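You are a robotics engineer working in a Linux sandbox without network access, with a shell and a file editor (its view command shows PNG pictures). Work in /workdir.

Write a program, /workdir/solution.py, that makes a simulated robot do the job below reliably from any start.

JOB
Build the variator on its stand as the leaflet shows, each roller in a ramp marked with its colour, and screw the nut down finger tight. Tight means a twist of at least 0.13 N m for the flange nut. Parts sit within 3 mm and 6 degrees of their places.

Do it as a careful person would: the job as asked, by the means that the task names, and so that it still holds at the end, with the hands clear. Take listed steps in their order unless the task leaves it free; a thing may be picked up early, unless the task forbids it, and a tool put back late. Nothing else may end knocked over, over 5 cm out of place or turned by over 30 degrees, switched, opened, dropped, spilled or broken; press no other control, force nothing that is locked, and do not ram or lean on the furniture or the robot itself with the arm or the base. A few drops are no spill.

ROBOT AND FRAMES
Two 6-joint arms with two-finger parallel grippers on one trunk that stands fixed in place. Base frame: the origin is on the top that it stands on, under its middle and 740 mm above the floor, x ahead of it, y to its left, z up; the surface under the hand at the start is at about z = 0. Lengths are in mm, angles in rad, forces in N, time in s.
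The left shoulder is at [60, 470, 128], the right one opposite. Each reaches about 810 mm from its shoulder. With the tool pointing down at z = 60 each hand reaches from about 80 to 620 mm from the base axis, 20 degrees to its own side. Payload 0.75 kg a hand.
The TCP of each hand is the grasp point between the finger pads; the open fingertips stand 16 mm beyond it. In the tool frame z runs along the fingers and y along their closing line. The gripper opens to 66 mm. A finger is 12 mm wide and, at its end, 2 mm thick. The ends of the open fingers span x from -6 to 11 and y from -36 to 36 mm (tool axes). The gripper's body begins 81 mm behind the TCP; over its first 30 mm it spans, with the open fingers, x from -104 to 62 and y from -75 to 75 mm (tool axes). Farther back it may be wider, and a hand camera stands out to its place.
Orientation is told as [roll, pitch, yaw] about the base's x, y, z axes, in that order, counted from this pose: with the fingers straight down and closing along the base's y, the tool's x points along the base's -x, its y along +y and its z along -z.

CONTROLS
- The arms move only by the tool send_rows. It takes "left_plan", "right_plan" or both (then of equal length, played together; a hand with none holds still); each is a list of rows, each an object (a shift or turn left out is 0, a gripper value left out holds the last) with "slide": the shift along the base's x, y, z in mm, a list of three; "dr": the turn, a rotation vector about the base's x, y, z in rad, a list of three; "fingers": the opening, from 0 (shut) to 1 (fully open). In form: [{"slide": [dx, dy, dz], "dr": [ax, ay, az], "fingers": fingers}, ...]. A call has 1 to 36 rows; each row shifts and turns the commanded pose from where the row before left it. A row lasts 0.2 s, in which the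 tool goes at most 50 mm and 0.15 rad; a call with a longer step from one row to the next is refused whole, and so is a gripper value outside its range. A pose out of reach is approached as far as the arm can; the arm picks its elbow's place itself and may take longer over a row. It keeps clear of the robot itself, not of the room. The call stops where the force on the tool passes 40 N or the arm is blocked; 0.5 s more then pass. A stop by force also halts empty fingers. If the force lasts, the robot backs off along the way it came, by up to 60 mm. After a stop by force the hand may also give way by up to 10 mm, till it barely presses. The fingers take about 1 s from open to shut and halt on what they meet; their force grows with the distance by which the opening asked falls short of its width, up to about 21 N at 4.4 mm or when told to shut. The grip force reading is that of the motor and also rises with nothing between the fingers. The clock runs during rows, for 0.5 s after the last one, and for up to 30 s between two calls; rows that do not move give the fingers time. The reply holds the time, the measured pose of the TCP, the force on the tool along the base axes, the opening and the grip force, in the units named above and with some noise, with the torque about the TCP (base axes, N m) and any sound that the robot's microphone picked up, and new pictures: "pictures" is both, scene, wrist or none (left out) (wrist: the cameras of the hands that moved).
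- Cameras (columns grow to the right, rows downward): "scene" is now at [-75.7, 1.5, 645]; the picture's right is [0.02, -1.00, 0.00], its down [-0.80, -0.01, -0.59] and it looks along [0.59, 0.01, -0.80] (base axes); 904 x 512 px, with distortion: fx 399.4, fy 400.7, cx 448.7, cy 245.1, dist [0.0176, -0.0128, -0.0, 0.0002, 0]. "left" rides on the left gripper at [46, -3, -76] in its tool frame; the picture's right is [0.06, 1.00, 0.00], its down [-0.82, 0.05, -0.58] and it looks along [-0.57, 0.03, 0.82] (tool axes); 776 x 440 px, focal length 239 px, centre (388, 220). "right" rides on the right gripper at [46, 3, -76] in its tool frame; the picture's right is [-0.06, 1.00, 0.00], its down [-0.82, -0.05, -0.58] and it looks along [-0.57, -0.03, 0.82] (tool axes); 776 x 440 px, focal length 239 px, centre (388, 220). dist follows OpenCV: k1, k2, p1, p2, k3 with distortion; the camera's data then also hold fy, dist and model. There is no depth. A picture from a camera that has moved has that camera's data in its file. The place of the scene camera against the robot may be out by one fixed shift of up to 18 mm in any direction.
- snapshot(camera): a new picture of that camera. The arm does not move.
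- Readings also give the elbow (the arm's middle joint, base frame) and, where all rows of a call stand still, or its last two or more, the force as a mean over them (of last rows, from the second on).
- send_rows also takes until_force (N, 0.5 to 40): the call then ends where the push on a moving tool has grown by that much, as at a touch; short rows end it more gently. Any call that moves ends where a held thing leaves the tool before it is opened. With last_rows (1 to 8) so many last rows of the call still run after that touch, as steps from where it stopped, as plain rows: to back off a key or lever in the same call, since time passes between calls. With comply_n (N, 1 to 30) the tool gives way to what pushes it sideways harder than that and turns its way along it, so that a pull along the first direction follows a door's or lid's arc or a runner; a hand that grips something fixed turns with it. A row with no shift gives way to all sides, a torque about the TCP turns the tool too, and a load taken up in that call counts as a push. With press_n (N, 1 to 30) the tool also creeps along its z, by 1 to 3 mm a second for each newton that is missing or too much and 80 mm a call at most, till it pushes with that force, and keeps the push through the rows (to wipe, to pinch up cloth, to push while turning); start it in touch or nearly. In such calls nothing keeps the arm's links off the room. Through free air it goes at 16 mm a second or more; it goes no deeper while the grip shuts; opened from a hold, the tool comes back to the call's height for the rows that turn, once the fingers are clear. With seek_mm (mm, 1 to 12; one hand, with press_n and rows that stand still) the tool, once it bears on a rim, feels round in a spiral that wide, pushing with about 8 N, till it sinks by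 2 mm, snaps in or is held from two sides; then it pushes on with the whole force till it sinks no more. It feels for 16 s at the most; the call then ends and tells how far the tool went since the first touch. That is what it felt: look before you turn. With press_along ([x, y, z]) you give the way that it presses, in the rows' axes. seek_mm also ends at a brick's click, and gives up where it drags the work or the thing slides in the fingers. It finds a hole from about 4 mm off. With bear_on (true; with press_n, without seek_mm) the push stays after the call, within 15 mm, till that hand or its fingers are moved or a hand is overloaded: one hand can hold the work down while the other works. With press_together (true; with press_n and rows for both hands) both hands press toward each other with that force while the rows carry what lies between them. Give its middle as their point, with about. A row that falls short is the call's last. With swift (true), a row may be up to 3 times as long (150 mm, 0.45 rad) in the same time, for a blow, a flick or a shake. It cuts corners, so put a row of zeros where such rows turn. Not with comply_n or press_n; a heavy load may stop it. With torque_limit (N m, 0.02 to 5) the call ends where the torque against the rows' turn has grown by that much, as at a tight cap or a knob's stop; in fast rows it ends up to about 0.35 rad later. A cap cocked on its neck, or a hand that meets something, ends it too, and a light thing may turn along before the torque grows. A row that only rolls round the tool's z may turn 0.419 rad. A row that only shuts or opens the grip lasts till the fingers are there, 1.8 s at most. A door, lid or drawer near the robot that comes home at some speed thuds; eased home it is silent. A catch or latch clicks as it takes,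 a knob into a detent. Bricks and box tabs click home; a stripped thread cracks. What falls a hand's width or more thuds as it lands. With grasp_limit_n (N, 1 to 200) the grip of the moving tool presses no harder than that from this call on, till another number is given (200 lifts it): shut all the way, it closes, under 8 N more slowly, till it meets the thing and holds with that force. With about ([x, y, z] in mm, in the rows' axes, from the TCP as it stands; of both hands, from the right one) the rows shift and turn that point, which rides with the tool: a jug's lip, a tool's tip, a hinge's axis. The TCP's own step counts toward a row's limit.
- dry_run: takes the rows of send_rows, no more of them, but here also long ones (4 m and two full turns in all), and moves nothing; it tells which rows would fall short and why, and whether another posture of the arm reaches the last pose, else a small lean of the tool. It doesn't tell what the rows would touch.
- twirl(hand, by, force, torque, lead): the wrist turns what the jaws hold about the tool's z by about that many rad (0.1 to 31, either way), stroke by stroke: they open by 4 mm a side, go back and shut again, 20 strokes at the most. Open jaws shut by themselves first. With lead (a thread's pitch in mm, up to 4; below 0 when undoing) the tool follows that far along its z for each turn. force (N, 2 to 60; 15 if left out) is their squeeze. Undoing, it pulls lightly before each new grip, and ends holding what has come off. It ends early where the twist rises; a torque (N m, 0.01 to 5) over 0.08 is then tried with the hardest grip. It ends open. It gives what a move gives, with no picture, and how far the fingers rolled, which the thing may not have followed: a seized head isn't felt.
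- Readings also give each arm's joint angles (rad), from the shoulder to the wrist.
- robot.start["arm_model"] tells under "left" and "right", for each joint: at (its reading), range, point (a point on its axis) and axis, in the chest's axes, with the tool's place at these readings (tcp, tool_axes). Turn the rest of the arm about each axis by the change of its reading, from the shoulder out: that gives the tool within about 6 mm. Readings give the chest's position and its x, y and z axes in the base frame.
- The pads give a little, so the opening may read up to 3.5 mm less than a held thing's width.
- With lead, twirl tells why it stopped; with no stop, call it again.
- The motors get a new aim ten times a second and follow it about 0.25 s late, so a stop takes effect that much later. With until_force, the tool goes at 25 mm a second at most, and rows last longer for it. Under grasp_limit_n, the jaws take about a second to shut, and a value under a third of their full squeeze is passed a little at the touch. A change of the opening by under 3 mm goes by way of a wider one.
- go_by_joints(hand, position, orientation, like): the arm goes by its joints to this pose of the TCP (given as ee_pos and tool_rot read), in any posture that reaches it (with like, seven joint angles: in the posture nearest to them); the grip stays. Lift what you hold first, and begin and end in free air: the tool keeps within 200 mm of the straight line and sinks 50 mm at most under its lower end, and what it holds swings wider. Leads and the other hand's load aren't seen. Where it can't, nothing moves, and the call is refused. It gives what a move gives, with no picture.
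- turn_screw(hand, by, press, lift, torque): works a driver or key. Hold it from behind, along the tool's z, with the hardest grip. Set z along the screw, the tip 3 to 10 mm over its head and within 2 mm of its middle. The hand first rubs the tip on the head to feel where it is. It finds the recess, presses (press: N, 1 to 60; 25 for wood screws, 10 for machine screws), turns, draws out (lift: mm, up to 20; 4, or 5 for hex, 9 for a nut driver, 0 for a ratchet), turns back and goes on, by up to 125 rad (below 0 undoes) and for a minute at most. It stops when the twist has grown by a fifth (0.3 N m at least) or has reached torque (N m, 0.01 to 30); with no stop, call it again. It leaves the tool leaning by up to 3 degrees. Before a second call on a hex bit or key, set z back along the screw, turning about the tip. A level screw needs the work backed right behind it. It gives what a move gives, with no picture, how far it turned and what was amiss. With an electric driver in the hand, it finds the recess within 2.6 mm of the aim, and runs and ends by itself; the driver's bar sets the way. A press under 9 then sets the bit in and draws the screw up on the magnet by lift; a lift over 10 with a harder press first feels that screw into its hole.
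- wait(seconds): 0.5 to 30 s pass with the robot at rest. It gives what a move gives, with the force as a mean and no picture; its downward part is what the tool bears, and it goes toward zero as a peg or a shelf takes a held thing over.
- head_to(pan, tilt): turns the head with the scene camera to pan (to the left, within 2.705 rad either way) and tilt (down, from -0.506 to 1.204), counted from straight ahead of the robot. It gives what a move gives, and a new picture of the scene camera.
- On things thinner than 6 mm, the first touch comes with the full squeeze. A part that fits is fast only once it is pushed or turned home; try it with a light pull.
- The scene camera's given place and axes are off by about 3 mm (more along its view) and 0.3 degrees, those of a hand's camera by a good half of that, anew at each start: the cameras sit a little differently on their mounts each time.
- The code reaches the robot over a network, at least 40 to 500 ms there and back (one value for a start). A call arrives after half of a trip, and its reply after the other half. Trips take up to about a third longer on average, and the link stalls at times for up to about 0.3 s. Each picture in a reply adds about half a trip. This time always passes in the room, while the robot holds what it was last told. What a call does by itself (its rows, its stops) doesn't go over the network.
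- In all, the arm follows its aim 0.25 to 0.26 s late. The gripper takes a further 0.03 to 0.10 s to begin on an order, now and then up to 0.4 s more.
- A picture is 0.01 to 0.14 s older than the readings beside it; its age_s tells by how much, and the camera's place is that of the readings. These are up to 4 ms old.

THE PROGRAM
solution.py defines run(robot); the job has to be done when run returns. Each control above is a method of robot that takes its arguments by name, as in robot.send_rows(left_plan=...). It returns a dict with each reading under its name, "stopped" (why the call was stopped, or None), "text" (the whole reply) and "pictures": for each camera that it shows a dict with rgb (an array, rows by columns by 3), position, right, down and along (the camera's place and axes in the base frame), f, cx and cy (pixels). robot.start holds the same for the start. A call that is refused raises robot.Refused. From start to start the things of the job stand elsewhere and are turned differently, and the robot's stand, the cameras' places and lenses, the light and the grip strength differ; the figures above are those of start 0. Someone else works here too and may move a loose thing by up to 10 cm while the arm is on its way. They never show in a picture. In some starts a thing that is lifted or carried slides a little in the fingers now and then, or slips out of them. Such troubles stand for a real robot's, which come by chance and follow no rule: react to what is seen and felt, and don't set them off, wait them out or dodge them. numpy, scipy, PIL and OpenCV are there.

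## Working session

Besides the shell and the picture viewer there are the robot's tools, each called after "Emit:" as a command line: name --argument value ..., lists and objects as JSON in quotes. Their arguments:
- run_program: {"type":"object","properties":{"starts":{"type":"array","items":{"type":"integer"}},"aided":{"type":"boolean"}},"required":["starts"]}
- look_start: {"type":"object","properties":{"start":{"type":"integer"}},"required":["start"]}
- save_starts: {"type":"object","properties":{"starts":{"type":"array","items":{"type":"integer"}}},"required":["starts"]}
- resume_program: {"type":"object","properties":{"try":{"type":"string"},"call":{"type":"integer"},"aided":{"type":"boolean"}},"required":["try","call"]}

Start 0 reads:
t: 0.0
left_ee_pos: [289.8, -2.1, 223.1]
left_tool_rot: [0.02, 0.009, -0.002]
left_wrist_force: [-1.1, 3.5, -1.2]
left_wrist_torque: [-0.22, -0.09, 0.02]
left_width: 66.2
left_grasp_force: 0.1
left_joint angles: [1.117, 0.846, 0.0, 0.236, 0.0, 2.08, 1.115]
left_elbow: [177.4, 231.6, 283.6]
right_ee_pos: [340.8, -375.0, 259.1]
right_tool_rot: [-0.004, 0.009, 0.0]
right_wrist_force: [1.1, 0.0, 0.7]
right_wrist_torque: [0.0, 0.02, -0.03]
right_width: 66.1
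right_grasp_force: 0.1
right_joint angles: [0.326, -0.197, 0.0, 1.686, 0.0, 1.665, 0.325]
right_elbow: [56.3, -471.1, 431.0]
chest position: [0.1, -0.0, 128.0]
chest axes: [[1.0, 0.0, 0.0], [0.0, 1.0, 0.0], [0.0, 0.0, 1.0]]
head pan, tilt: [0.017, 0.934]
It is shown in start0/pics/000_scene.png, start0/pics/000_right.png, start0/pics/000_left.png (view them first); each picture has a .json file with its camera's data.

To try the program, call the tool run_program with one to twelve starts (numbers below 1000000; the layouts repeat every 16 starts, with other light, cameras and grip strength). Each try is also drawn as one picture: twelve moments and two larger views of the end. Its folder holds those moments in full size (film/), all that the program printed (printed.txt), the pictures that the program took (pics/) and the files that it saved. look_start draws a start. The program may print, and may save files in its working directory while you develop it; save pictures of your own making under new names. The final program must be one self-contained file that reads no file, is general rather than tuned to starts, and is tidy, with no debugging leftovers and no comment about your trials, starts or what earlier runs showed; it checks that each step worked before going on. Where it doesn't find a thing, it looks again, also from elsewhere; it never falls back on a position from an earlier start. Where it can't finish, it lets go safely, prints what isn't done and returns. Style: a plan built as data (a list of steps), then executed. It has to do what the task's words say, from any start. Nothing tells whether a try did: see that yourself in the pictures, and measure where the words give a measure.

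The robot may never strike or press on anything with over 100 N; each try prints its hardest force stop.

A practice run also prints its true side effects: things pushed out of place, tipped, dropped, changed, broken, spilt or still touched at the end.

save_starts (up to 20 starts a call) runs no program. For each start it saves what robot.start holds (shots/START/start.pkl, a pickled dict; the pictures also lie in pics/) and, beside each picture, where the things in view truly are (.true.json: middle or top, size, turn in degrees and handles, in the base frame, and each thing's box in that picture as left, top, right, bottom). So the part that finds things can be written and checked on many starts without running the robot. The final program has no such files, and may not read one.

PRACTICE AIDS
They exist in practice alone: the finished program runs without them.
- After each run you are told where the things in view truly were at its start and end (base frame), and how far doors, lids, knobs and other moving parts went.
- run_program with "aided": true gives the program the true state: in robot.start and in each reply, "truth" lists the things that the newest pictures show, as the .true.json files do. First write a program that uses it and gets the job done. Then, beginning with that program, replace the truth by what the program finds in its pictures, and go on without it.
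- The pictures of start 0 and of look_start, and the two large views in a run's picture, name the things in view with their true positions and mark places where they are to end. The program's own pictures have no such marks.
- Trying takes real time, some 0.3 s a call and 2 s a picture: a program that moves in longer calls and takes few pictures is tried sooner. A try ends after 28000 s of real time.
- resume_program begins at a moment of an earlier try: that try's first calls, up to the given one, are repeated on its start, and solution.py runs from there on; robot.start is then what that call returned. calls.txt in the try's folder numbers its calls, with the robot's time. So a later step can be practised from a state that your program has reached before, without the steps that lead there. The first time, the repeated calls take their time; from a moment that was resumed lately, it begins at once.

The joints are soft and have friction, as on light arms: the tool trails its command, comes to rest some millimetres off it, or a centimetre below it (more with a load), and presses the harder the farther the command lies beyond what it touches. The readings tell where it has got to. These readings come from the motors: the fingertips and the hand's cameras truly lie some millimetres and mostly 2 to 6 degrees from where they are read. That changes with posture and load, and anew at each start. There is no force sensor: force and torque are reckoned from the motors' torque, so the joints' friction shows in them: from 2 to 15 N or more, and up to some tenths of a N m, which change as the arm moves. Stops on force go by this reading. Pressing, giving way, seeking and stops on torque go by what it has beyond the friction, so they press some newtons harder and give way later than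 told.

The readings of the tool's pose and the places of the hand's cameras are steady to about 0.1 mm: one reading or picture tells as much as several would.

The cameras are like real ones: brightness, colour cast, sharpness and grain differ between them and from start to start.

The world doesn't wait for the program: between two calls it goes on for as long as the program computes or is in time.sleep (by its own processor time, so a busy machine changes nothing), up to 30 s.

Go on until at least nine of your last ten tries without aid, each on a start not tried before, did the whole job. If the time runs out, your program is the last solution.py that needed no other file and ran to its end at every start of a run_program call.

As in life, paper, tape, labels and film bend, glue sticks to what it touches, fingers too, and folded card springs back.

```bash
cd /workdir; ls -laR . | head -50; nproc; free -g; python3 -c "import numpy, scipy, cv2, PIL; print(numpy.__version__, scipy.__version__, cv2.__version__, PIL.__version__)"; for f in start0/pics/*.json; do echo $f; cat $f; echo; done
```

```text
.:
total 16
drwxr-xr-x  4 agent agent 4096 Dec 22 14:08 .
drwxr-xr-x 22 root  root  4096 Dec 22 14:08 ..
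drwxr-xr-x  2 agent agent 4096 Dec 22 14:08 pics
drwxr-xr-x  3 agent agent 4096 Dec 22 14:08 start0

./pics:
total 8
drwxr-xr-x 2 agent agent 4096 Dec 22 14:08 .
drwxr-xr-x 4 agent agent 4096 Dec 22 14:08 ..

./start0:
total 12
drwxr-xr-x 3 agent agent 4096 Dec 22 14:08 .
drwxr-xr-x 4 agent agent 4096 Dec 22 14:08 ..
drwxr-xr-x 2 agent agent 4096 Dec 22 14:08 pics

./start0/pics:
total 1400
drwxr-xr-x 2 agent agent   4096 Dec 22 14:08 .
drwxr-xr-x 3 agent agent   4096 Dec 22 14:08 ..
-rw-r--r-- 1 agent agent    192 Jan  1  1970 000_left.json
-rw-r--r-- 1 agent agent 426596 Jan  1  1970 000_left.png
-rw-r--r-- 1 agent agent    198 Jan  1  1970 000_right.json
-rw-r--r-- 1 agent agent 413786 Jan  1  1970 000_right.png
-rw-r--r-- 1 agent agent    268 Jan  1  1970 000_scene.json
-rw-r--r-- 1 agent agent 562278 Jan  1  1970 000_scene.png
2
               total        used        free      shared  buff/cache   available
Mem:               3           0           3           0           0           3
Swap:              0           0           0
2.3.5 1.16.1 4.12.0 12.3.0
start0/pics/000_left.json
{"position": [244.4, -6.2, 298.3], "right": [-0.0583, 0.9981, 0.019], "down": [0.8214, 0.0371, 0.5693], "along": [0.5675, 0.0487, -0.822], "f": 239.0, "cx": 388.0, "cy": 220.0, "age_s": 0.039}
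start0/pics/000_right.json
{"position": [294.8, -372.1, 334.7], "right": [0.0597, 0.9982, -0.0039], "down": [0.8218, -0.0469, 0.5678], "along": [0.5666, -0.0372, -0.8232], "f": 239.0, "cx": 388.0, "cy": 220.0, "age_s": 0.036}
start0/pics/000_scene.json
{"position": [-75.7, 1.5, 645.0], "right": [0.0172, -0.9999, 0.0], "down": [-0.8038, -0.0138, -0.5947], "along": [0.5946, 0.0102, -0.804], "f": 399.4, "cx": 448.7, "cy": 245.1, "fy": 400.7, "dist": [0.0176, -0.0128, -0.0, 0.0002, 0], "model": "radial", "age_s": 0.033}
```

View /workdir/start0/pics/000_scene.png

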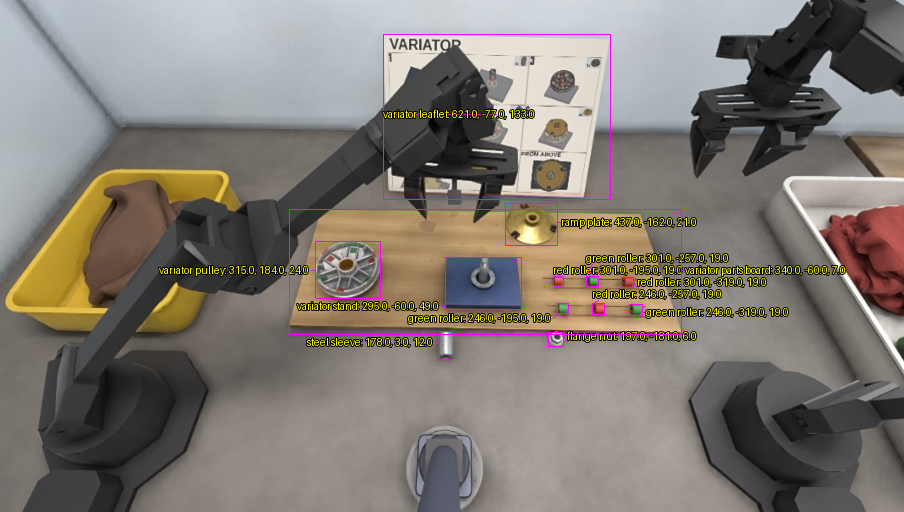

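View /workdir/start0/pics/000_right.png

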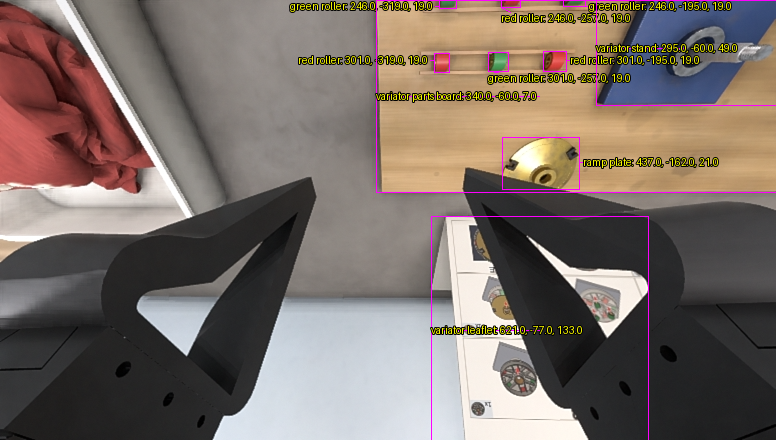

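View /workdir/start0/pics/000_left.png

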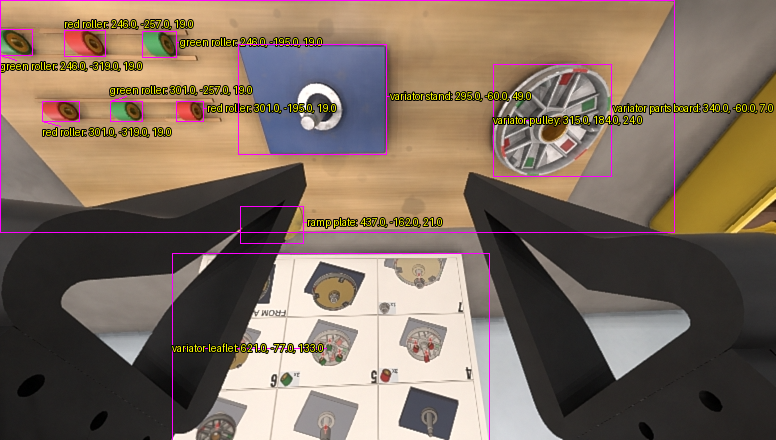

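Emit:
save_starts --starts '[0,1,2,3,4,5,6,7,8,9,10,11,12,13,14,15]'

```text
shots/0: start.pkl, pics/000_scene.true.json, pics/000_right.true.json, pics/000_left.true.json
shots/1: start.pkl, pics/000_scene.true.json, pics/000_right.true.json, pics/000_left.true.json
shots/2: start.pkl, pics/000_scene.true.json, pics/000_right.true.json, pics/000_left.true.json
shots/3: start.pkl, pics/000_scene.true.json, pics/000_right.true.json, pics/000_left.true.json
shots/4: start.pkl, pics/000_scene.true.json, pics/000_right.true.json, pics/000_left.true.json
shots/5: start.pkl, pics/000_scene.true.json, pics/000_right.true.json, pics/000_left.true.json
shots/6: start.pkl, pics/000_scene.true.json, pics/000_right.true.json, pics/000_left.true.json
shots/7: start.pkl, pics/000_scene.true.json, pics/000_right.true.json, pics/000_left.true.json
shots/8: start.pkl, pics/000_scene.true.json, pics/000_right.true.json, pics/000_left.true.json
shots/9: start.pkl, pics/000_scene.true.json, pics/000_right.true.json, pics/000_left.true.json
shots/10: start.pkl, pics/000_scene.true.json, pics/000_right.true.json, pics/000_left.true.json
shots/11: start.pkl, pics/000_scene.true.json, pics/000_right.true.json, pics/000_left.true.json
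shots/12: start.pkl, pics/000_scene.true.json, pics/000_right.true.json, pics/000_left.true.json
shots/13: start.pkl, pics/000_scene.true.json, pics/000_right.true.json, pics/000_left.true.json
shots/14: start.pkl, pics/000_scene.true.json, pics/000_right.true.json, pics/000_left.true.json
shots/15: start.pkl, pics/000_scene.true.json, pics/000_right.true.json, pics/000_left.true.json
```

```bash
cd /workdir; ls shots/0 shots/0/pics; cat shots/0/pics/000_scene.true.json; python3 -c "
import pickle
d=pickle.load(open('shots/0/start.pkl','rb'))
for k,v in d.items():
    if k=='pictures':
        for c,p in v.items(): print(c,{a:(b if a!='rgb' else b.shape) for a,b in p.items()})
    else: print(repr(k),v)
"
```

```text
shots/0:
pics
start.pkl

shots/0/pics:
000_left.json
000_left.png
000_left.true.json
000_right.json
000_right.png
000_right.true.json
000_scene.json
000_scene.png
000_scene.true.json
{"time_s": 0.0, "things": [{"name": "steel sleeve", "centre": [178.0, 3.0, 12.0], "size": [24.0, 24.0, 38.0], "yaw": 92.0, "tilt": 90, "foot_top_z": [-2.0, 26.0], "box": [439, 331, 453, 359]}, {"name": "variator pulley", "centre": [315.0, 184.0, 24.0], "size": [114.0, 114.0, 28.0], "yaw": 57.0, "tilt": 0, "foot_top_z": [10.0, 38.0], "box": [315, 241, 380, 298]}, {"name": "red roller", "centre": [301.0, -195.0, 19.0], "size": [18.0, 18.0, 14.0], "yaw": 0.0, "tilt": 90, "foot_top_z": [9.0, 29.0], "box": [553, 276, 563, 286]}, {"name": "green roller", "centre": [246.0, -195.0, 19.0], "size": [18.0, 18.0, 14.0], "yaw": 0.0, "tilt": 90, "foot_top_z": [9.0, 29.0], "box": [557, 303, 568, 313]}, {"name": "red roller", "centre": [246.0, -257.0, 19.0], "size": [18.0, 18.0, 14.0], "yaw": 0.0, "tilt": 90, "foot_top_z": [9.0, 29.0], "box": [592, 303, 604, 314]}, {"name": "green roller", "centre":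 [301.0, -257.0, 19.0], "size": [18.0, 18.0, 14.0], "yaw": 0.0, "tilt": 90, "foot_top_z": [9.0, 29.0], "box": [586, 276, 598, 286]}, {"name": "red roller", "centre": [301.0, -319.0, 19.0], "size": [18.0, 18.0, 14.0], "yaw": 0.0, "tilt": 90, "foot_top_z": [9.0, 29.0], "box": [621, 277, 633, 287]}, {"name": "green roller", "centre": [246.0, -319.0, 19.0], "size": [18.0, 18.0, 14.0], "yaw": 0.0, "tilt": 90, "foot_top_z": [9.0, 29.0], "box": [629, 304, 642, 315]}, {"name": "ramp plate", "centre": [437.0, -162.0, 21.0], "size": [101.0, 101.0, 23.0], "yaw": -18.0, "tilt": 0, "foot_top_z": [10.0, 33.0], "box": [505, 203, 557, 245]}, {"name": "flange nut", "centre": [197.0, -181.0, 6.0], "size": [24.0, 24.0, 12.0], "yaw": -90.0, "tilt": 0, "foot_top_z": [0.0, 12.0], "box": [548, 332, 563, 346]}, {"name": "variator stand", "centre": [295.0, -60.0, 49.0], "size": [130.0, 100.0, 78.0], "yaw": -90.0, "tilt": 0, "foot_top_z": [10.0, 89.0], "box": [445, 257, 521, 309]}, {"name": "variator parts board", "centre": [340.0, -60.0, 7.0], "size": [660.0, 260.0, 13.0], "yaw": -90.0, "tilt": 0, "foot_top_z": [0.0, 13.0], "box": [289, 209, 681, 334]}, {"name": "variator leaflet", "centre": [621.0, -77.0, 133.0], "size": [420.0, 193.0, 265.0], "yaw": -92.0, "tilt": 0, "foot_top_z": [0.0, 265.0], "box": [383, 34, 610, 199]}]}'stopped' None
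'text' t: 0.0
left_ee_pos: [289.8, -2.1, 223.1]
left_tool_rot: [0.02, 0.009, -0.002]
left_wrist_force: [-1.1, 3.5, -1.2]
left_wrist_torque: [-0.22, -0.09, 0.02]
left_width: 66.2
left_grasp_force: 0.1
left_joint angles: [1.117, 0.846, 0.0, 0.236, 0.0, 2.08, 1.115]
left_elbow: [177.4, 231.6, 283.6]
right_ee_pos: [340.8, -375.0, 259.1]
right_tool_rot: [-0.004, 0.009, 0.0]
right_wrist_force: [1.1, 0.0, 0.7]
right_wrist_torque: [0.0, 0.02, -0.03]
right_width: 66.1
right_grasp_force: 0.1
right_joint angles: [0.326, -0.197, 0.0, 1.686, 0.0, 1.665, 0.325]
right_elbow: [56.3, -471.1, 431.0]
chest position: [0.1, -0.0, 128.0]
chest axes: [[1.0, 0.0, 0.0], [0.0, 1.0, 0.0], [0.0, 0.0, 1.0]]
head pan, tilt: [0.017, 0.934]
't' 0.0
'left_ee_pos' [289.8, -2.1, 223.1]
'left_tool_rot' [0.02, 0.009, -0.002]
'left_wrist_force' [-1.1, 3.5, -1.2]
'left_wrist_torque' [-0.22, -0.09, 0.02]
'left_width' 66.2
'left_grasp_force' 0.1
'left_joint angles' [1.117, 0.846, 0.0, 0.236, 0.0, 2.08, 1.115]
'left_elbow' [177.4, 231.6, 283.6]
'right_ee_pos' [340.8, -375.0, 259.1]
'right_tool_rot' [-0.004, 0.009, 0.0]
'right_wrist_force' [1.1, 0.0, 0.7]
'right_wrist_torque' [0.0, 0.02, -0.03]
'right_width' 66.1
'right_grasp_force' 0.1
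'right_joint angles' [0.326, -0.197, 0.0, 1.686, 0.0, 1.665, 0.325]
'right_elbow' [56.3, -471.1, 431.0]
'chest position' [0.1, -0.0, 128.0]
'chest axes' [[1.0, 0.0, 0.0], [0.0, 1.0, 0.0], [0.0, 0.0, 1.0]]
'head pan, tilt' [0.017, 0.934]
scene {'position': array([-75.7,   1.5, 645. ]), 'right': array([ 0.0172, -0.9999,  0.    ]), 'down': array([-0.8038, -0.0138, -0.5947]), 'along': array([ 0.5946,  0.0102, -0.804 ]), 'f': 399.4, 'cx': 448.7, 'cy': 245.1, 'fy': 400.7, 'dist': array([ 0.0176, -0.0128, -0.    ,  0.0002,  0.    ]), 'model': 'radial', 'age_s': 0.033, 'rgb': (512, 904, 3)}
right {'position': array([ 294.8, -372.1,  334.7]), 'right': array([ 0.0597,  0.9982, -0.0039]), 'down': array([ 0.8218, -0.0469,  0.5678]), 'along': array([ 0.5666, -0.0372, -0.8232]), 'f': 239.0, 'cx': 388.0, 'cy': 220.0, 'age_s': 0.036, 'rgb': (440, 776, 3)}
left {'position': array([244.4,  -6.2, 298.3]), 'right': array([-0.0583,  0.9981,  0.019 ]), 'down': array([0.8214, 0.0371, 0.5693]), 'along': array([ 0.5675,  0.0487, -0.822 ]), 'f': 239.0, 'cx': 388.0, 'cy': 220.0, 'age_s': 0.039, 'rgb': (440, 776, 3)}
'arm_model' {'left': {'at': [1.11771, 0.84683, 0.0, 0.23527, 0.00035, 2.08008, 1.11544], 'range': [[-3.05433, 3.05433], [-1.81514, 1.22173], [0.0, 0.0], [0.03491, 3.10669], [-3.05433, 3.05433], [-1.8326, 2.19911], [-3.05433, 3.05433]], 'point': [[60.0, 470.0, -48.0], [60.0, 470.0, 0.0], [60.0, 470.0, 0.0], [175.7, 232.5, 154.1], [253.0, 73.7, 248.0], [291.6, -5.7, 294.9], [290.7, -3.8, 190.2]], 'axis': [[0.0, 0.0, -1.0], [0.8991, 0.4378, 0.0], [0.0, 0.0, 0.0], [0.8991, 0.4378, 0.0], [-0.3866, 0.7939, -0.4694], [0.8991, 0.4376, -0.0003], [0.0093, -0.0185, 0.9998]], 'slides': [False, False, False, False, False, False, False], 'tcp': [289.8, -2.0, 95.2], 'tool_axes': [[-1.0, 0.0015, 0.0086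], [0.0016, 0.9998, 0.0185], [-0.0086, 0.0185, -0.9998]]}, 'right': {'at': [0.32603, -0.19809, 0.0, 1.68564, -0.00035, 1.66417, 0.32515], 'range': [[-3.05433, 3.05433], [-1.81514, 1.22173], [0.0, 0.0], [0.03491, 3.10669], [-3.05433, 3.05433], [-1.8326, 2.19911], [-3.05433, 3.05433]], 'point': [[60.0, -470.0, -48.0], [60.0, -470.0, 0.0], [60.0, -470.0, 0.0], [59.4, -470.2, 305.9], [248.2, -406.4, 322.5], [342.6, -374.4, 330.9], [341.6, -374.8, 226.1]], 'axis': [[0.0, 0.0, 1.0], [-0.3203, 0.9473, 0.0], [0.0, 0.0, 0.0], [-0.3203, 0.9473, 0.0], [0.944, 0.3192, 0.0832], [-0.3203, 0.9473, -0.0003], [-0.0094, -0.0035, -1.0]], 'slides': [False, False, False, False, False, False, False], 'tcp': [340.8, -375.1, 131.1], 'tool_axes': [[-1.0, -0.0001, 0.0086], [-0.0002, 1.0, -0.0035], [-0.0086, -0.0035, -1.0]]}}
```

```bash
cd /workdir; mkdir -p v; python3 -c "
from PIL import Image
for k in range(4):
    W=Image.new('RGB',(1808,1024))
    for i in range(4):
        W.paste(Image.open(f'shots/{k*4+i}/pics/000_scene.png'),((i%2)*904,(i//2)*512))
    W.save(f'v/m{k}.png')
"
```

```text
(no output)
```

View /workdir/v/m0.png

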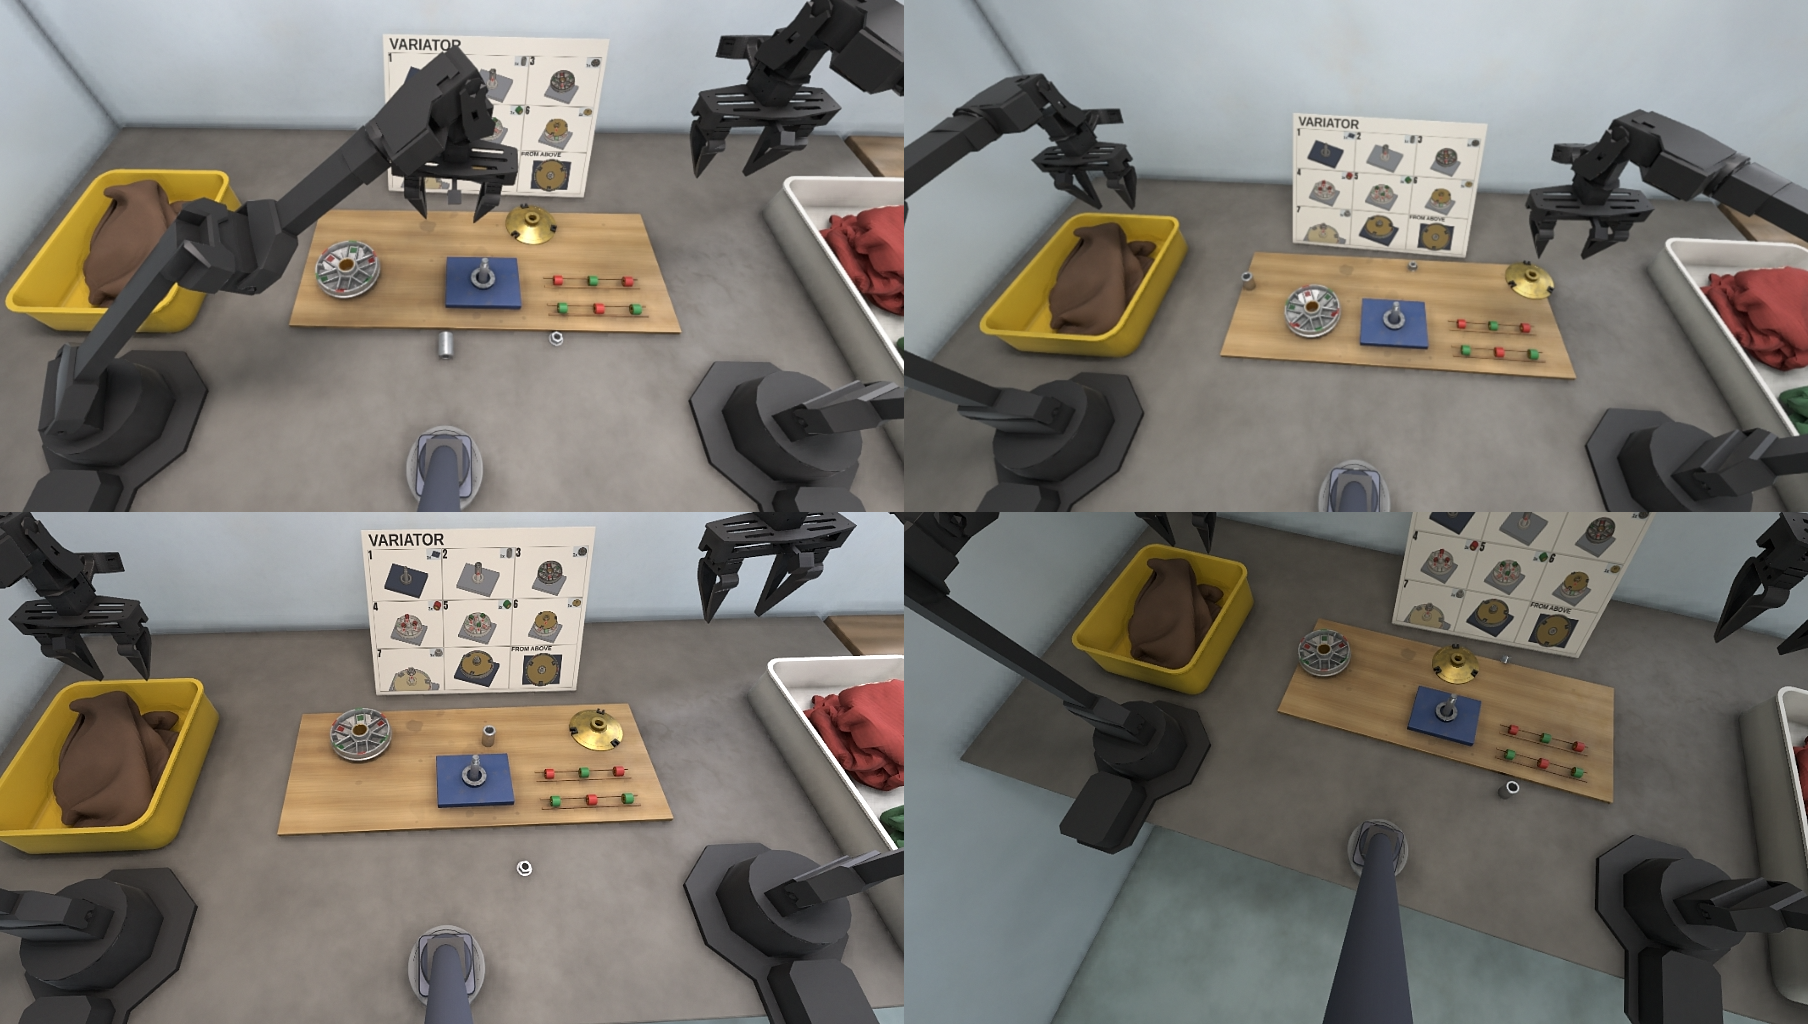

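View /workdir/v/m1.png

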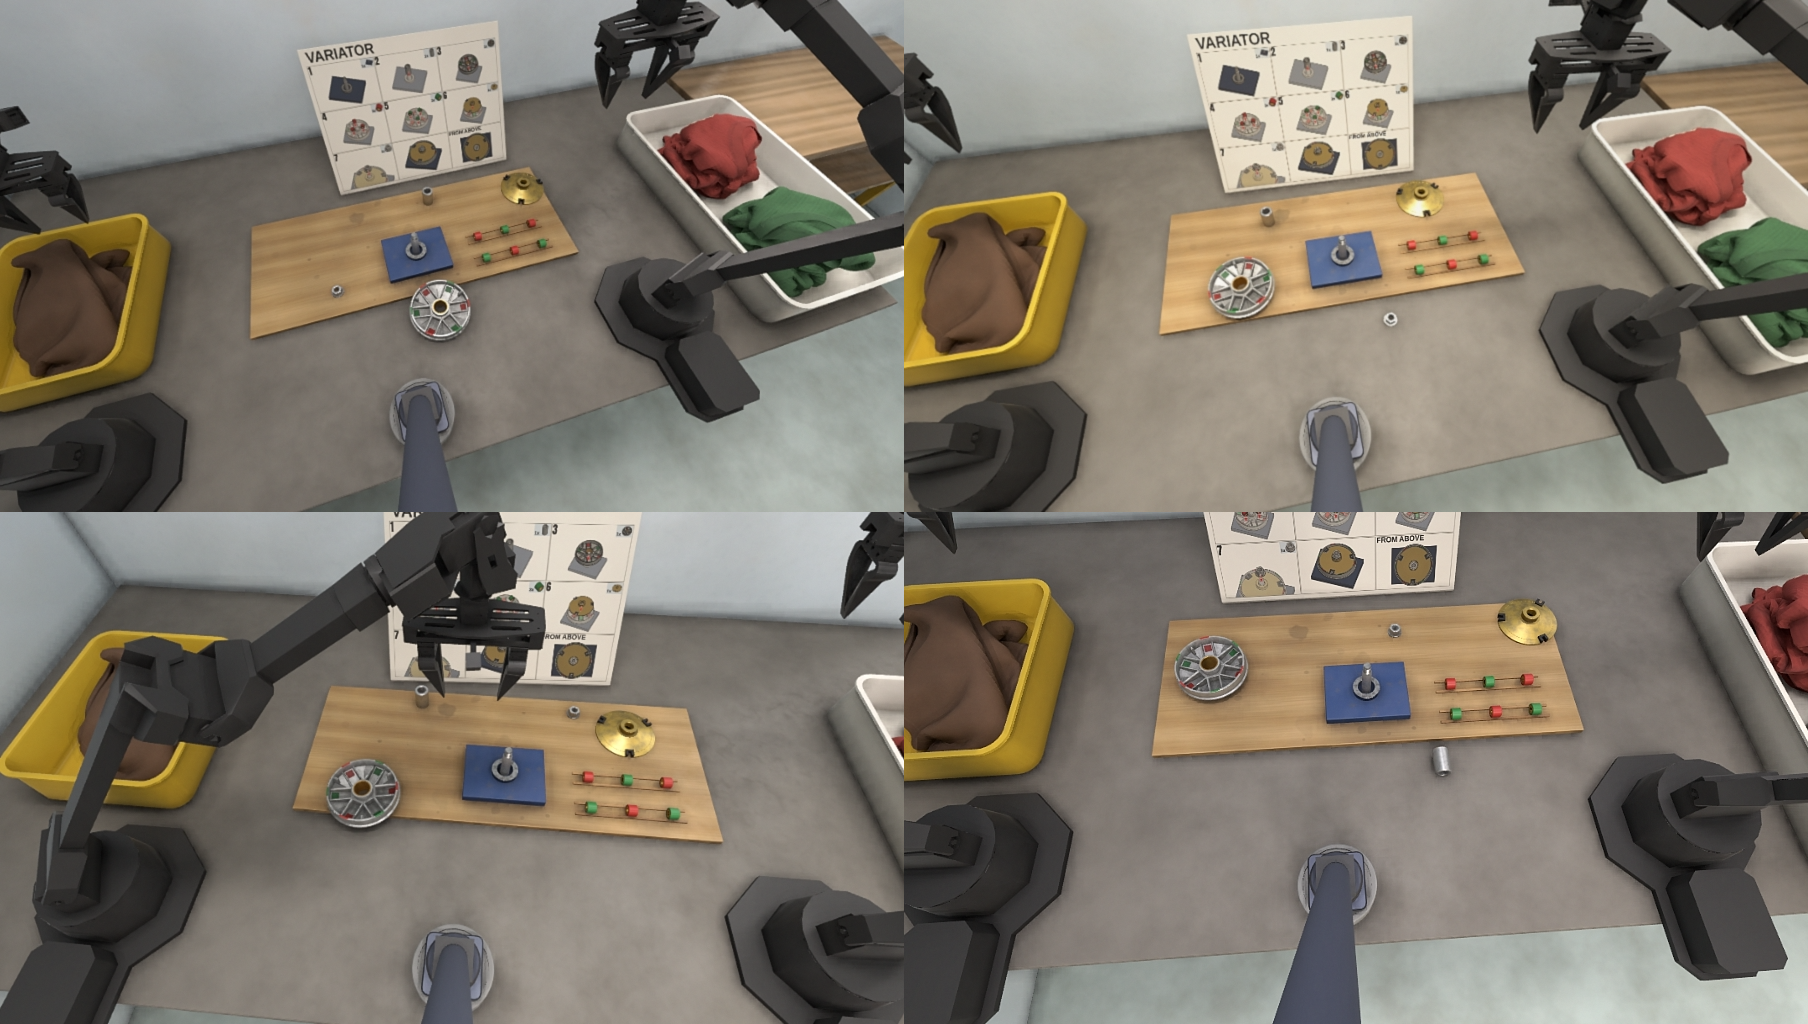

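```bash
cd /workdir; python3 -c "
import json,pickle
for s in range(16):
    T={}
    seen=set()
    print('---',s)
    d=pickle.load(open(f'shots/{s}/start.pkl','rb'))
    print(d['left_ee_pos'],d['right_ee_pos'],d['head pan, tilt'],d['pictures']['scene']['position'],d['chest position'])
    for c in ['scene','left','right']:
        for t in json.load(open(f'shots/{s}/pics/000_{c}.true.json'))['things']:
            k=(t['name'],tuple(t['centre']))
            if k in seen: continue
            seen.add(k)
            T.setdefault(t['name'],[]).append(t)
    for n in sorted(T):
        if 'roller' in n:
            print('  ',n,T[n][0]['size'],[tuple(int(x) for x in t['centre'])+(int(t['yaw']),t['tilt']) for t in T[n]])
        else:
            t=T[n][0]; print('  ',n[-8:],[int(x) for x in t['centre']],[int(x) for x in t['size']],int(t['yaw']),t['tilt'],end=';')
    print()
"
```

```text
--- 0
[289.8, -2.1, 223.1] [340.8, -375.0, 259.1] [0.017, 0.934] [-75.7   1.5 645. ] [0.1, -0.0, 128.0]
   ange nut [197, -181, 6] [24, 24, 12] -90 0;   green roller [18.0, 18.0, 14.0] [(246, -195, 19, 0, 90), (301, -257, 19, 0, 90), (246, -319, 19, 0, 90)]
   mp plate [437, -162, 21] [101, 101, 23] -18 0;   red roller [18.0, 18.0, 14.0] [(301, -195, 19, 0, 90), (246, -257, 19, 0, 90), (301, -319, 19, 0, 90)]
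   l sleeve [178, 3, 12] [24, 24, 38] 92 90;    leaflet [621, -77, 133] [420, 193, 265] -92 0;   ts board [340, -60, 7] [660, 260, 13] -90 0;   r pulley [315, 184, 24] [114, 114, 28] 57 0;   or stand [295, -60, 49] [130, 100, 78] -90 0;
--- 1
[395.6, 470.7, 222.3] [322.4, -304.7, 228.2] [0.07, 0.836] [-69.3   6.3 653.6] [-0.1, 0.0, 128.0]Traceback (most recent call last):
  File "<string>", line 19, in <module>
    t=T[n][0]; print('  ',n[-8:],[int(x) for x in t['centre']],[int(x) for x in t['size']],int(t['yaw']),t['tilt'],end=';')
                                                                                ~^^^^^^^^
KeyError: 'size'
```

```bash
cd /workdir; python3 -c "
import json,pickle
for s in range(16):
    T={}
    seen=set()
    d=pickle.load(open(f'shots/{s}/start.pkl','rb'))
    print('---',s,d['left_ee_pos'],d['right_ee_pos'],d['head pan, tilt'],d['pictures']['scene']['position'])
    for c in ['scene','left','right']:
        for t in json.load(open(f'shots/{s}/pics/000_{c}.true.json'))['things']:
            if 'size' not in t: 
                if c=='scene': print('   ??',t)
                continue
            k=(t['name'],tuple(t['centre']))
            if k in seen: continue
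            seen.add(k)
            T.setdefault(t['name'],[]).append(t)
    for n in sorted(T):
        if 'roller' in n:
            if s<3: print('  ',n,T[n][0]['size'],[tuple(int(x) for x in t['centre'])+(int(t['yaw']),t['tilt']) for t in T[n]])
        else:
            t=T[n][0]; print(' ',n.split()[-1],[int(x) for x in t['centre']],[int(x) for x in t['size']] if s<3 else '',int(t['yaw']),t['tilt'],end=';')
    print()
"
```

```text
--- 0 [289.8, -2.1, 223.1] [340.8, -375.0, 259.1] [0.017, 0.934] [-75.7   1.5 645. ]
  nut [197, -181, 6] [24, 24, 12] -90 0;   green roller [18.0, 18.0, 14.0] [(246, -195, 19, 0, 90), (301, -257, 19, 0, 90), (246, -319, 19, 0, 90)]
  plate [437, -162, 21] [101, 101, 23] -18 0;   red roller [18.0, 18.0, 14.0] [(301, -195, 19, 0, 90), (246, -257, 19, 0, 90), (301, -319, 19, 0, 90)]
  sleeve [178, 3, 12] [24, 24, 38] 92 90;  leaflet [621, -77, 133] [420, 193, 265] -92 0;  board [340, -60, 7] [660, 260, 13] -90 0;  pulley [315, 184, 24] [114, 114, 28] 57 0;  stand [295, -60, 49] [130, 100, 78] -90 0;
--- 1 [395.6, 470.7, 222.3] [322.4, -304.7, 228.2] [0.07, 0.836] [-69.3   6.3 653.6]
   ?? {'name': 'brown shorts', 'centre': [365.0, 567.0, 38.0], 'corners': [[216.0, 603.0, 6.0], [242.0, 485.0, 7.0], [472.0, 512.0, 5.0], [440.0, 659.0, 38.0]], 'top_z': 119.0, 'own_corners': [[376.0, 612.0, 5.0], [246.0, 603.0, 5.0], [247.0, 498.0, 10.0], [395.0, 473.0, 6.0]], 'lies_open': 0.18, 'neck': [290.0, 546.0, 5.0], 'box': [145, 222, 252, 336]}
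  nut [447, -106, 16] [24, 24, 12] -48 0;   green roller [18.0, 18.0, 14.0] [(246, -195, 19, 0, 90), (301, -257, 19, 0, 90), (246, -319, 19, 0, 90)]
  plate [427, -363, 21] [101, 101, 23] -37 0;   red roller [18.0, 18.0, 14.0] [(301, -195, 19, 0, 90), (246, -257, 19, 0, 90), (301, -319, 19, 0, 90)]
  tub [345, 560, 43] [250, 300, 85] -90 0;  sleeve [369, 253, 29] [24, 24, 38] 144 0;  leaflet [595, -29, 133] [420, 193, 265] -93 0;  board [340, -60, 7] [660, 260, 13] -90 0;  pulley [310, 105, 24] [114, 114, 28] 23 0;  stand [295, -60, 49] [130, 100, 78] -90 0;
--- 2 [395.4, 469.9, 205.3] [358.1, -383.6, 313.6] [-0.04, 0.958] [-77.5  -3.3 643.1]
   ?? {'name': 'brown shorts', 'centre': [365.0, 567.0, 38.0], 'corners': [[216.0, 603.0, 6.0], [242.0, 485.0, 7.0], [472.0, 512.0, 5.0], [440.0, 659.0, 38.0]], 'top_z': 119.0, 'own_corners': [[376.0, 612.0, 5.0], [246.0, 603.0, 5.0], [247.0, 498.0, 10.0], [395.0, 473.0, 6.0]], 'lies_open': 0.18, 'neck': [290.0, 546.0, 5.0], 'box': [53, 179, 180, 316]}
  nut [138, -128, 6] [24, 24, 12] 4 0;   green roller [18.0, 18.0, 14.0] [(246, -195, 19, 0, 90), (301, -257, 19, 0, 90), (246, -319, 19, 0, 90)]
  plate [403, -306, 21] [101, 101, 23] -54 0;   red roller [18.0, 18.0, 14.0] [(301, -195, 19, 0, 90), (246, -257, 19, 0, 90), (301, -319, 19, 0, 90)]
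  tub [345, 560, 43] [250, 300, 85] -90 0;  sleeve [382, -94, 29] [24, 24, 38] 41 0;  board [340, -60, 7] [660, 260, 13] -90 0;  pulley [401, 145, 24] [114, 114, 28] -172 0;  stand [295, -60, 49] [130, 100, 78] -90 0;
--- 3 [395.9, 469.7, 204.9] [280.8, -310.7, 342.7] [0.297, 1.171] [-97.8  19.  627.2]
   ?? {'name': 'brown shorts', 'centre': [366.0, 566.0, 38.0], 'corners': [[216.0, 603.0, 6.0], [242.0, 485.0, 7.0], [472.0, 512.0, 5.0], [440.0, 659.0, 38.0]], 'top_z': 119.0, 'own_corners': [[376.0, 612.0, 5.0], [246.0, 603.0, 5.0], [248.0, 498.0, 10.0], [396.0, 473.0, 6.0]], 'lies_open': 0.18, 'neck': [290.0, 546.0, 5.0], 'box': [224, 46, 320, 158]}
  nut [477, -162, 12]  -85 39;  plate [431, -59, 21]  101 0;  tub [345, 560, 43]  -90 0;  sleeve [174, -201, 19]  174 0;  board [340, -60, 7]  -90 0;  pulley [366, 219, 24]  -40 0;  stand [295, -60, 49]  -90 0;
--- 4 [395.4, 469.8, 203.9] [291.2, -403.4, 323.7] [-0.288, 0.997] [-83.5 -22.7 640. ]
   ?? {'name': 'brown shorts', 'centre': [365.0, 567.0, 38.0], 'corners': [[216.0, 603.0, 6.0], [242.0, 485.0, 7.0], [472.0, 512.0, 5.0], [440.0, 659.0, 38.0]], 'top_z': 119.0, 'own_corners': [[376.0, 612.0, 5.0], [246.0, 603.0, 5.0], [247.0, 498.0, 10.0], [395.0, 473.0, 6.0]], 'lies_open': 0.18, 'neck': [290.0, 546.0, 5.0], 'box': [10, 239, 134, 379]}
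  nut [258, 107, 16]  -50 0;  plate [408, -344, 21]  124 0;  tub [345, 560, 43]  -90 0;  sleeve [430, -119, 29]  -103 0;  pulley [166, -74, 15]  -97 4;
--- 5 [396.6, 470.5, 290.7] [292.5, -369.1, 294.3] [-0.183, 0.979] [-80.3 -14.8 641.3]
   ?? {'name': 'brown shorts', 'centre': [365.0, 567.0, 38.0], 'corners': [[216.0, 603.0, 6.0], [242.0, 485.0, 7.0], [472.0, 512.0, 5.0], [440.0, 659.0, 38.0]], 'top_z': 119.0, 'own_corners': [[376.0, 612.0, 5.0], [246.0, 603.0, 5.0], [247.0, 498.0, 10.0], [395.0, 473.0, 6.0]], 'lies_open': 0.18, 'neck': [290.0, 546.0, 5.0], 'box': [17, 212, 144, 356]}
  nut [167, -123, 6]  12 0;  plate [419, -247, 21]  151 0;  tub [345, 560, 43]  -90 0;  sleeve [412, 72, 29]  121 0;  board [340, -60, 7]  -90 0;  pulley [267, 127, 24]  103 0;  stand [295, -60, 49]  -90 0;
--- 6 [290.4, 0.0, 223.6] [371.5, -453.4, 312.5] [0.084, 0.983] [-79.5   6.7 641. ]
   ?? {'name': 'red t-shirt', 'centre': [344.0, -784.0, 53.0], 'corners': [[269.0, -884.0, 27.0], [392.0, -894.0, 87.0], [415.0, -691.0, 7.0], [275.0, -707.0, 38.0]], 'top_z': 129.0, 'own_corners': [[334.0, -719.0, 6.0], [308.0, -731.0, 5.0], [345.0, -698.0, 5.0], [237.0, -763.0, 58.0]], 'lies_open': 0.11, 'neck': [307.0, -817.0, 107.0], 'box': [891, 209, 922, 280]}
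  nut [439, -183, 16]  -18 0;  plate [402, -270, 21]  -90 0;  sleeve [439, 91, 29]  67 0;  leaflet [605, -44, 133]  -87 0;  board [340, -60, 7]  -90 0;  pulley [239, 160, 24]  160 0;  stand [295, -60, 49]  -90 0;
--- 7 [395.8, 469.6, 246.5] [318.2, -478.2, 250.6] [-0.066, 1.141] [-92.5  -4.5 629.2]
   ?? {'name': 'brown shorts', 'centre': [365.0, 567.0, 38.0], 'corners': [[216.0, 603.0, 6.0], [242.0, 485.0, 7.0], [472.0, 512.0, 5.0], [440.0, 659.0, 38.0]], 'top_z': 119.0, 'own_corners': [[376.0, 612.0, 5.0], [246.0, 603.0, 5.0], [247.0, 498.0, 10.0], [395.0, 473.0, 6.0]], 'lies_open': 0.18, 'neck': [290.0, 546.0, 5.0], 'box': [-9, 83, 125, 240]}
   ?? {'name': 'red t-shirt', 'centre': [344.0, -784.0, 53.0], 'corners': [[269.0, -884.0, 27.0], [392.0, -894.0, 87.0], [415.0, -691.0, 7.0], [275.0, -707.0, 38.0]], 'top_z': 129.0, 'own_corners': [[334.0, -719.0, 6.0], [308.0, -731.0, 5.0], [345.0, -698.0, 5.0], [237.0, -763.0, 58.0]], 'lies_open': 0.11, 'neck': [307.0, -817.0, 107.0], 'box': [835, 58, 922, 184]}
   ?? {'name': 'green t-shirt', 'centre': [106.0, -783.0, 53.0], 'corners': [[-4.0, -831.0, 87.0], [199.0, -854.0, 7.0], [183.0, -715.0, 38.0], [6.0, -709.0, 27.0]], 'top_z': 128.0, 'own_corners': [[171.0, -774.0, 6.0], [160.0, -748.0, 5.0], [192.0, -785.0, 5.0], [127.0, -676.0, 58.0]], 'lies_open': 0.11, 'neck': [73.0, -746.0, 107.0], 'box': [904, 200, 922, 250]}
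  nut [418, -119, 16]  63 0;  tub [235, -790, 43]  -90 0;  plate [425, -350, 21]  171 0;  tub [345, 560, 43]  -90 0;  sleeve [171, -163, 12]  -90 90;  pulley [353, 185, 24]  -107 0;
--- 8 [395.8, 470.7, 204.3] [336.9, -467.0, 312.4] [-0.061, 0.873] [-71.5  -5.5 650.4]
   ?? {'name': 'brown shorts', 'centre': [365.0, 567.0, 38.0], 'corners': [[216.0, 603.0, 6.0], [242.0, 485.0, 7.0], [472.0, 512.0, 5.0], [440.0, 659.0, 38.0]], 'top_z': 119.0, 'own_corners': [[376.0, 612.0, 5.0], [246.0, 603.0, 5.0], [247.0, 498.0, 10.0], [395.0, 473.0, 6.0]], 'lies_open': 0.18, 'neck': [290.0, 546.0, 5.0], 'box': [18, 227, 158, 378]}
   ?? {'name': 'red t-shirt', 'centre': [344.0, -784.0, 53.0], 'corners': [[269.0, -884.0, 27.0], [392.0, -894.0, 87.0], [415.0, -691.0, 7.0], [275.0, -707.0, 38.0]], 'top_z': 129.0, 'own_corners': [[334.0, -719.0, 6.0], [308.0, -731.0, 5.0], [345.0, -698.0, 5.0], [237.0, -763.0, 58.0]], 'lies_open': 0.11, 'neck': [307.0, -817.0, 107.0], 'box': [804, 203, 926, 320]}
  nut [166, -196, 6]  -143 0;  tub [235, -790, 43]  -90 0;  plate [436, -316, 21]  -158 0;  tub [345, 560, 43]  -90 0;  sleeve [231, 81, 29]  16 0;  pulley [419, 201, 24]  -171 0;
--- 9 [395.3, 471.0, 204.7] [316.7, -425.2, 317.3] [-0.286, 1.114] [-92.8 -19.9 631.1]
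   ?? {'name': 'brown shorts', 'centre': [365.0, 567.0, 38.0], 'corners': [[216.0, 603.0, 6.0], [242.0, 485.0, 7.0], [472.0, 512.0, 5.0], [440.0, 659.0, 38.0]], 'top_z': 119.0, 'own_corners': [[376.0, 612.0, 5.0], [246.0, 603.0, 5.0], [247.0, 498.0, 10.0], [395.0, 473.0, 6.0]], 'lies_open': 0.18, 'neck': [290.0, 546.0, 5.0], 'box': [-26, 184, 87, 336]}
  nut [404, -77, 16]  155 0;  plate [156, -170, 11]  -160 0;  tub [345, 560, 43]  -90 0;  sleeve [449, 135, 29]  45 0;  pulley [343, 247, 24]  31 0;
--- 10 [352.2, 39.0, 223.9] [375.5, -366.6, 260.6] [0.037, 0.934] [-75.8   3.1 645. ]
  nut [175, -108, 6]  10 0;  plate [423, -71, 21]  -168 0;  sleeve [437, 133, 29]  -86 0;  leaflet [627, 2, 133]  -89 0;  board [340, -60, 7]  -90 0;  pulley [318, 121, 24]  -135 0;  stand [295, -60, 49]  -90 0;
--- 11 [395.7, 470.7, 247.7] [387.7, -316.4, 253.0] [-0.173, 1.042] [-85.1 -13.1 636.3]
   ?? {'name': 'brown shorts', 'centre': [366.0, 566.0, 38.0], 'corners': [[216.0, 603.0, 6.0], [242.0, 485.0, 7.0], [472.0, 512.0, 5.0], [440.0, 659.0, 38.0]], 'top_z': 119.0, 'own_corners': [[376.0, 612.0, 5.0], [246.0, 603.0, 5.0], [248.0, 498.0, 10.0], [396.0, 473.0, 6.0]], 'lies_open': 0.18, 'neck': [290.0, 546.0, 5.0], 'box': [10, 185, 136, 331]}
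  nut [405, -4, 16]  -127 0;  plate [416, -151, 21]  -178 0;  tub [345, 560, 43]  -90 0;  sleeve [357, 229, 29]  64 0;  leaflet [587, -60, 133]  -89 0;  board [340, -60, 7]  -90 0;  pulley [153, -27, 14]  -101 0;  stand [295, -60, 49]  -90 0;
--- 12 [396.4, 469.9, 247.1] [337.7, -378.2, 252.0] [-0.129, 1.044] [-84.7  -9.8 636.3]
   ?? {'name': 'brown shorts', 'centre': [366.0, 566.0, 38.0], 'corners': [[216.0, 603.0, 6.0], [242.0, 485.0, 7.0], [472.0, 512.0, 5.0], [440.0, 659.0, 38.0]], 'top_z': 119.0, 'own_corners': [[376.0, 612.0, 5.0], [246.0, 603.0, 5.0], [248.0, 498.0, 10.0], [396.0, 473.0, 6.0]], 'lies_open': 0.18, 'neck': [290.0, 546.0, 5.0], 'box': [-2, 160, 129, 309]}
  nut [158, -211, 6]  -16 0;  plate [426, -126, 21]  73 0;  tub [345, 560, 43]  -90 0;  sleeve [434, 17, 29]  -40 0;  board [340, -60, 7]  -90 0;  pulley [256, 134, 24]  91 0;  stand [295, -60, 49]  -90 0;
--- 13 [395.7, 469.5, 204.1] [288.6, -422.4, 354.5] [-0.075, 1.011] [-81.6  -5.9 638.8]
   ?? {'name': 'brown shorts', 'centre': [365.0, 567.0, 38.0], 'corners': [[216.0, 603.0, 6.0], [242.0, 485.0, 7.0], [472.0, 512.0, 5.0], [440.0, 659.0, 38.0]], 'top_z': 119.0, 'own_corners': [[376.0, 612.0, 5.0], [246.0, 603.0, 5.0], [247.0, 498.0, 10.0], [395.0, 473.0, 6.0]], 'lies_open': 0.18, 'neck': [290.0, 546.0, 5.0], 'box': [70, 164, 186, 291]}
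  nut [442, -174, 16]  -125 0;  plate [262, -416, 18]  60 8;  tub [345, 560, 43]  -90 0;  sleeve [404, 240, 29]  15 0;  pulley [166, 54, 15]  173 3;
--- 14 [395.6, 469.6, 204.3] [284.0, -307.8, 345.6] [-0.262, 1.19] [-98.8 -16.4 626.1]
   ?? {'name': 'brown shorts', 'centre': [366.0, 566.0, 38.0], 'corners': [[216.0, 603.0, 6.0], [242.0, 485.0, 7.0], [472.0, 512.0, 5.0], [440.0, 659.0, 38.0]], 'top_z': 119.0, 'own_corners': [[376.0, 612.0, 5.0], [246.0, 603.0, 5.0], [248.0, 498.0, 10.0], [396.0, 473.0, 6.0]], 'lies_open': 0.18, 'neck': [290.0, 546.0, 5.0], 'box': [22, 147, 140, 279]}
  nut [433, 19, 16]  -43 0;  plate [158, -37, 11]  154 0;  tub [345, 560, 43]  -90 0;  sleeve [437, 166, 29]  142 0;  board [340, -60, 7]  -90 0;  pulley [426, -151, 24]  179 0;  stand [295, -60, 49]  -90 0;
--- 15 [395.8, 470.8, 204.7] [250.1, -335.9, 357.9] [-0.527, 1.107] [-98.9 -35.6 631.7]
   ?? {'name': 'brown shorts', 'centre': [365.0, 517.0, 38.0], 'corners': [[216.0, 553.0, 6.0], [242.0, 435.0, 7.0], [472.0, 462.0, 5.0], [440.0, 609.0, 38.0]], 'top_z': 119.0, 'own_corners': [[376.0, 562.0, 5.0], [246.0, 553.0, 5.0], [247.0, 448.0, 10.0], [395.0, 423.0, 6.0]], 'lies_open': 0.18, 'neck': [290.0, 496.0, 5.0], 'box': [-34, 270, 79, 425]}
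  nut [233, -16, 16]  -71 0;  plate [415, -40, 21]  92 0;  tub [345, 510, 43]  -90 0;  sleeve [172, -182, 19]  27 0;  board [340, -110, 7]  -90 0;  pulley [290, 123, 24]  160 0;  stand [295, -110, 49]  -90 0;
```

```bash
cd /workdir; python3 -c "
from PIL import Image
im=Image.open('shots/2/pics/000_scene.png').crop((350,5,610,195)).resize((1300,950),Image.LANCZOS); im.save('v/a.png')
"
```

```text
(no output)
```

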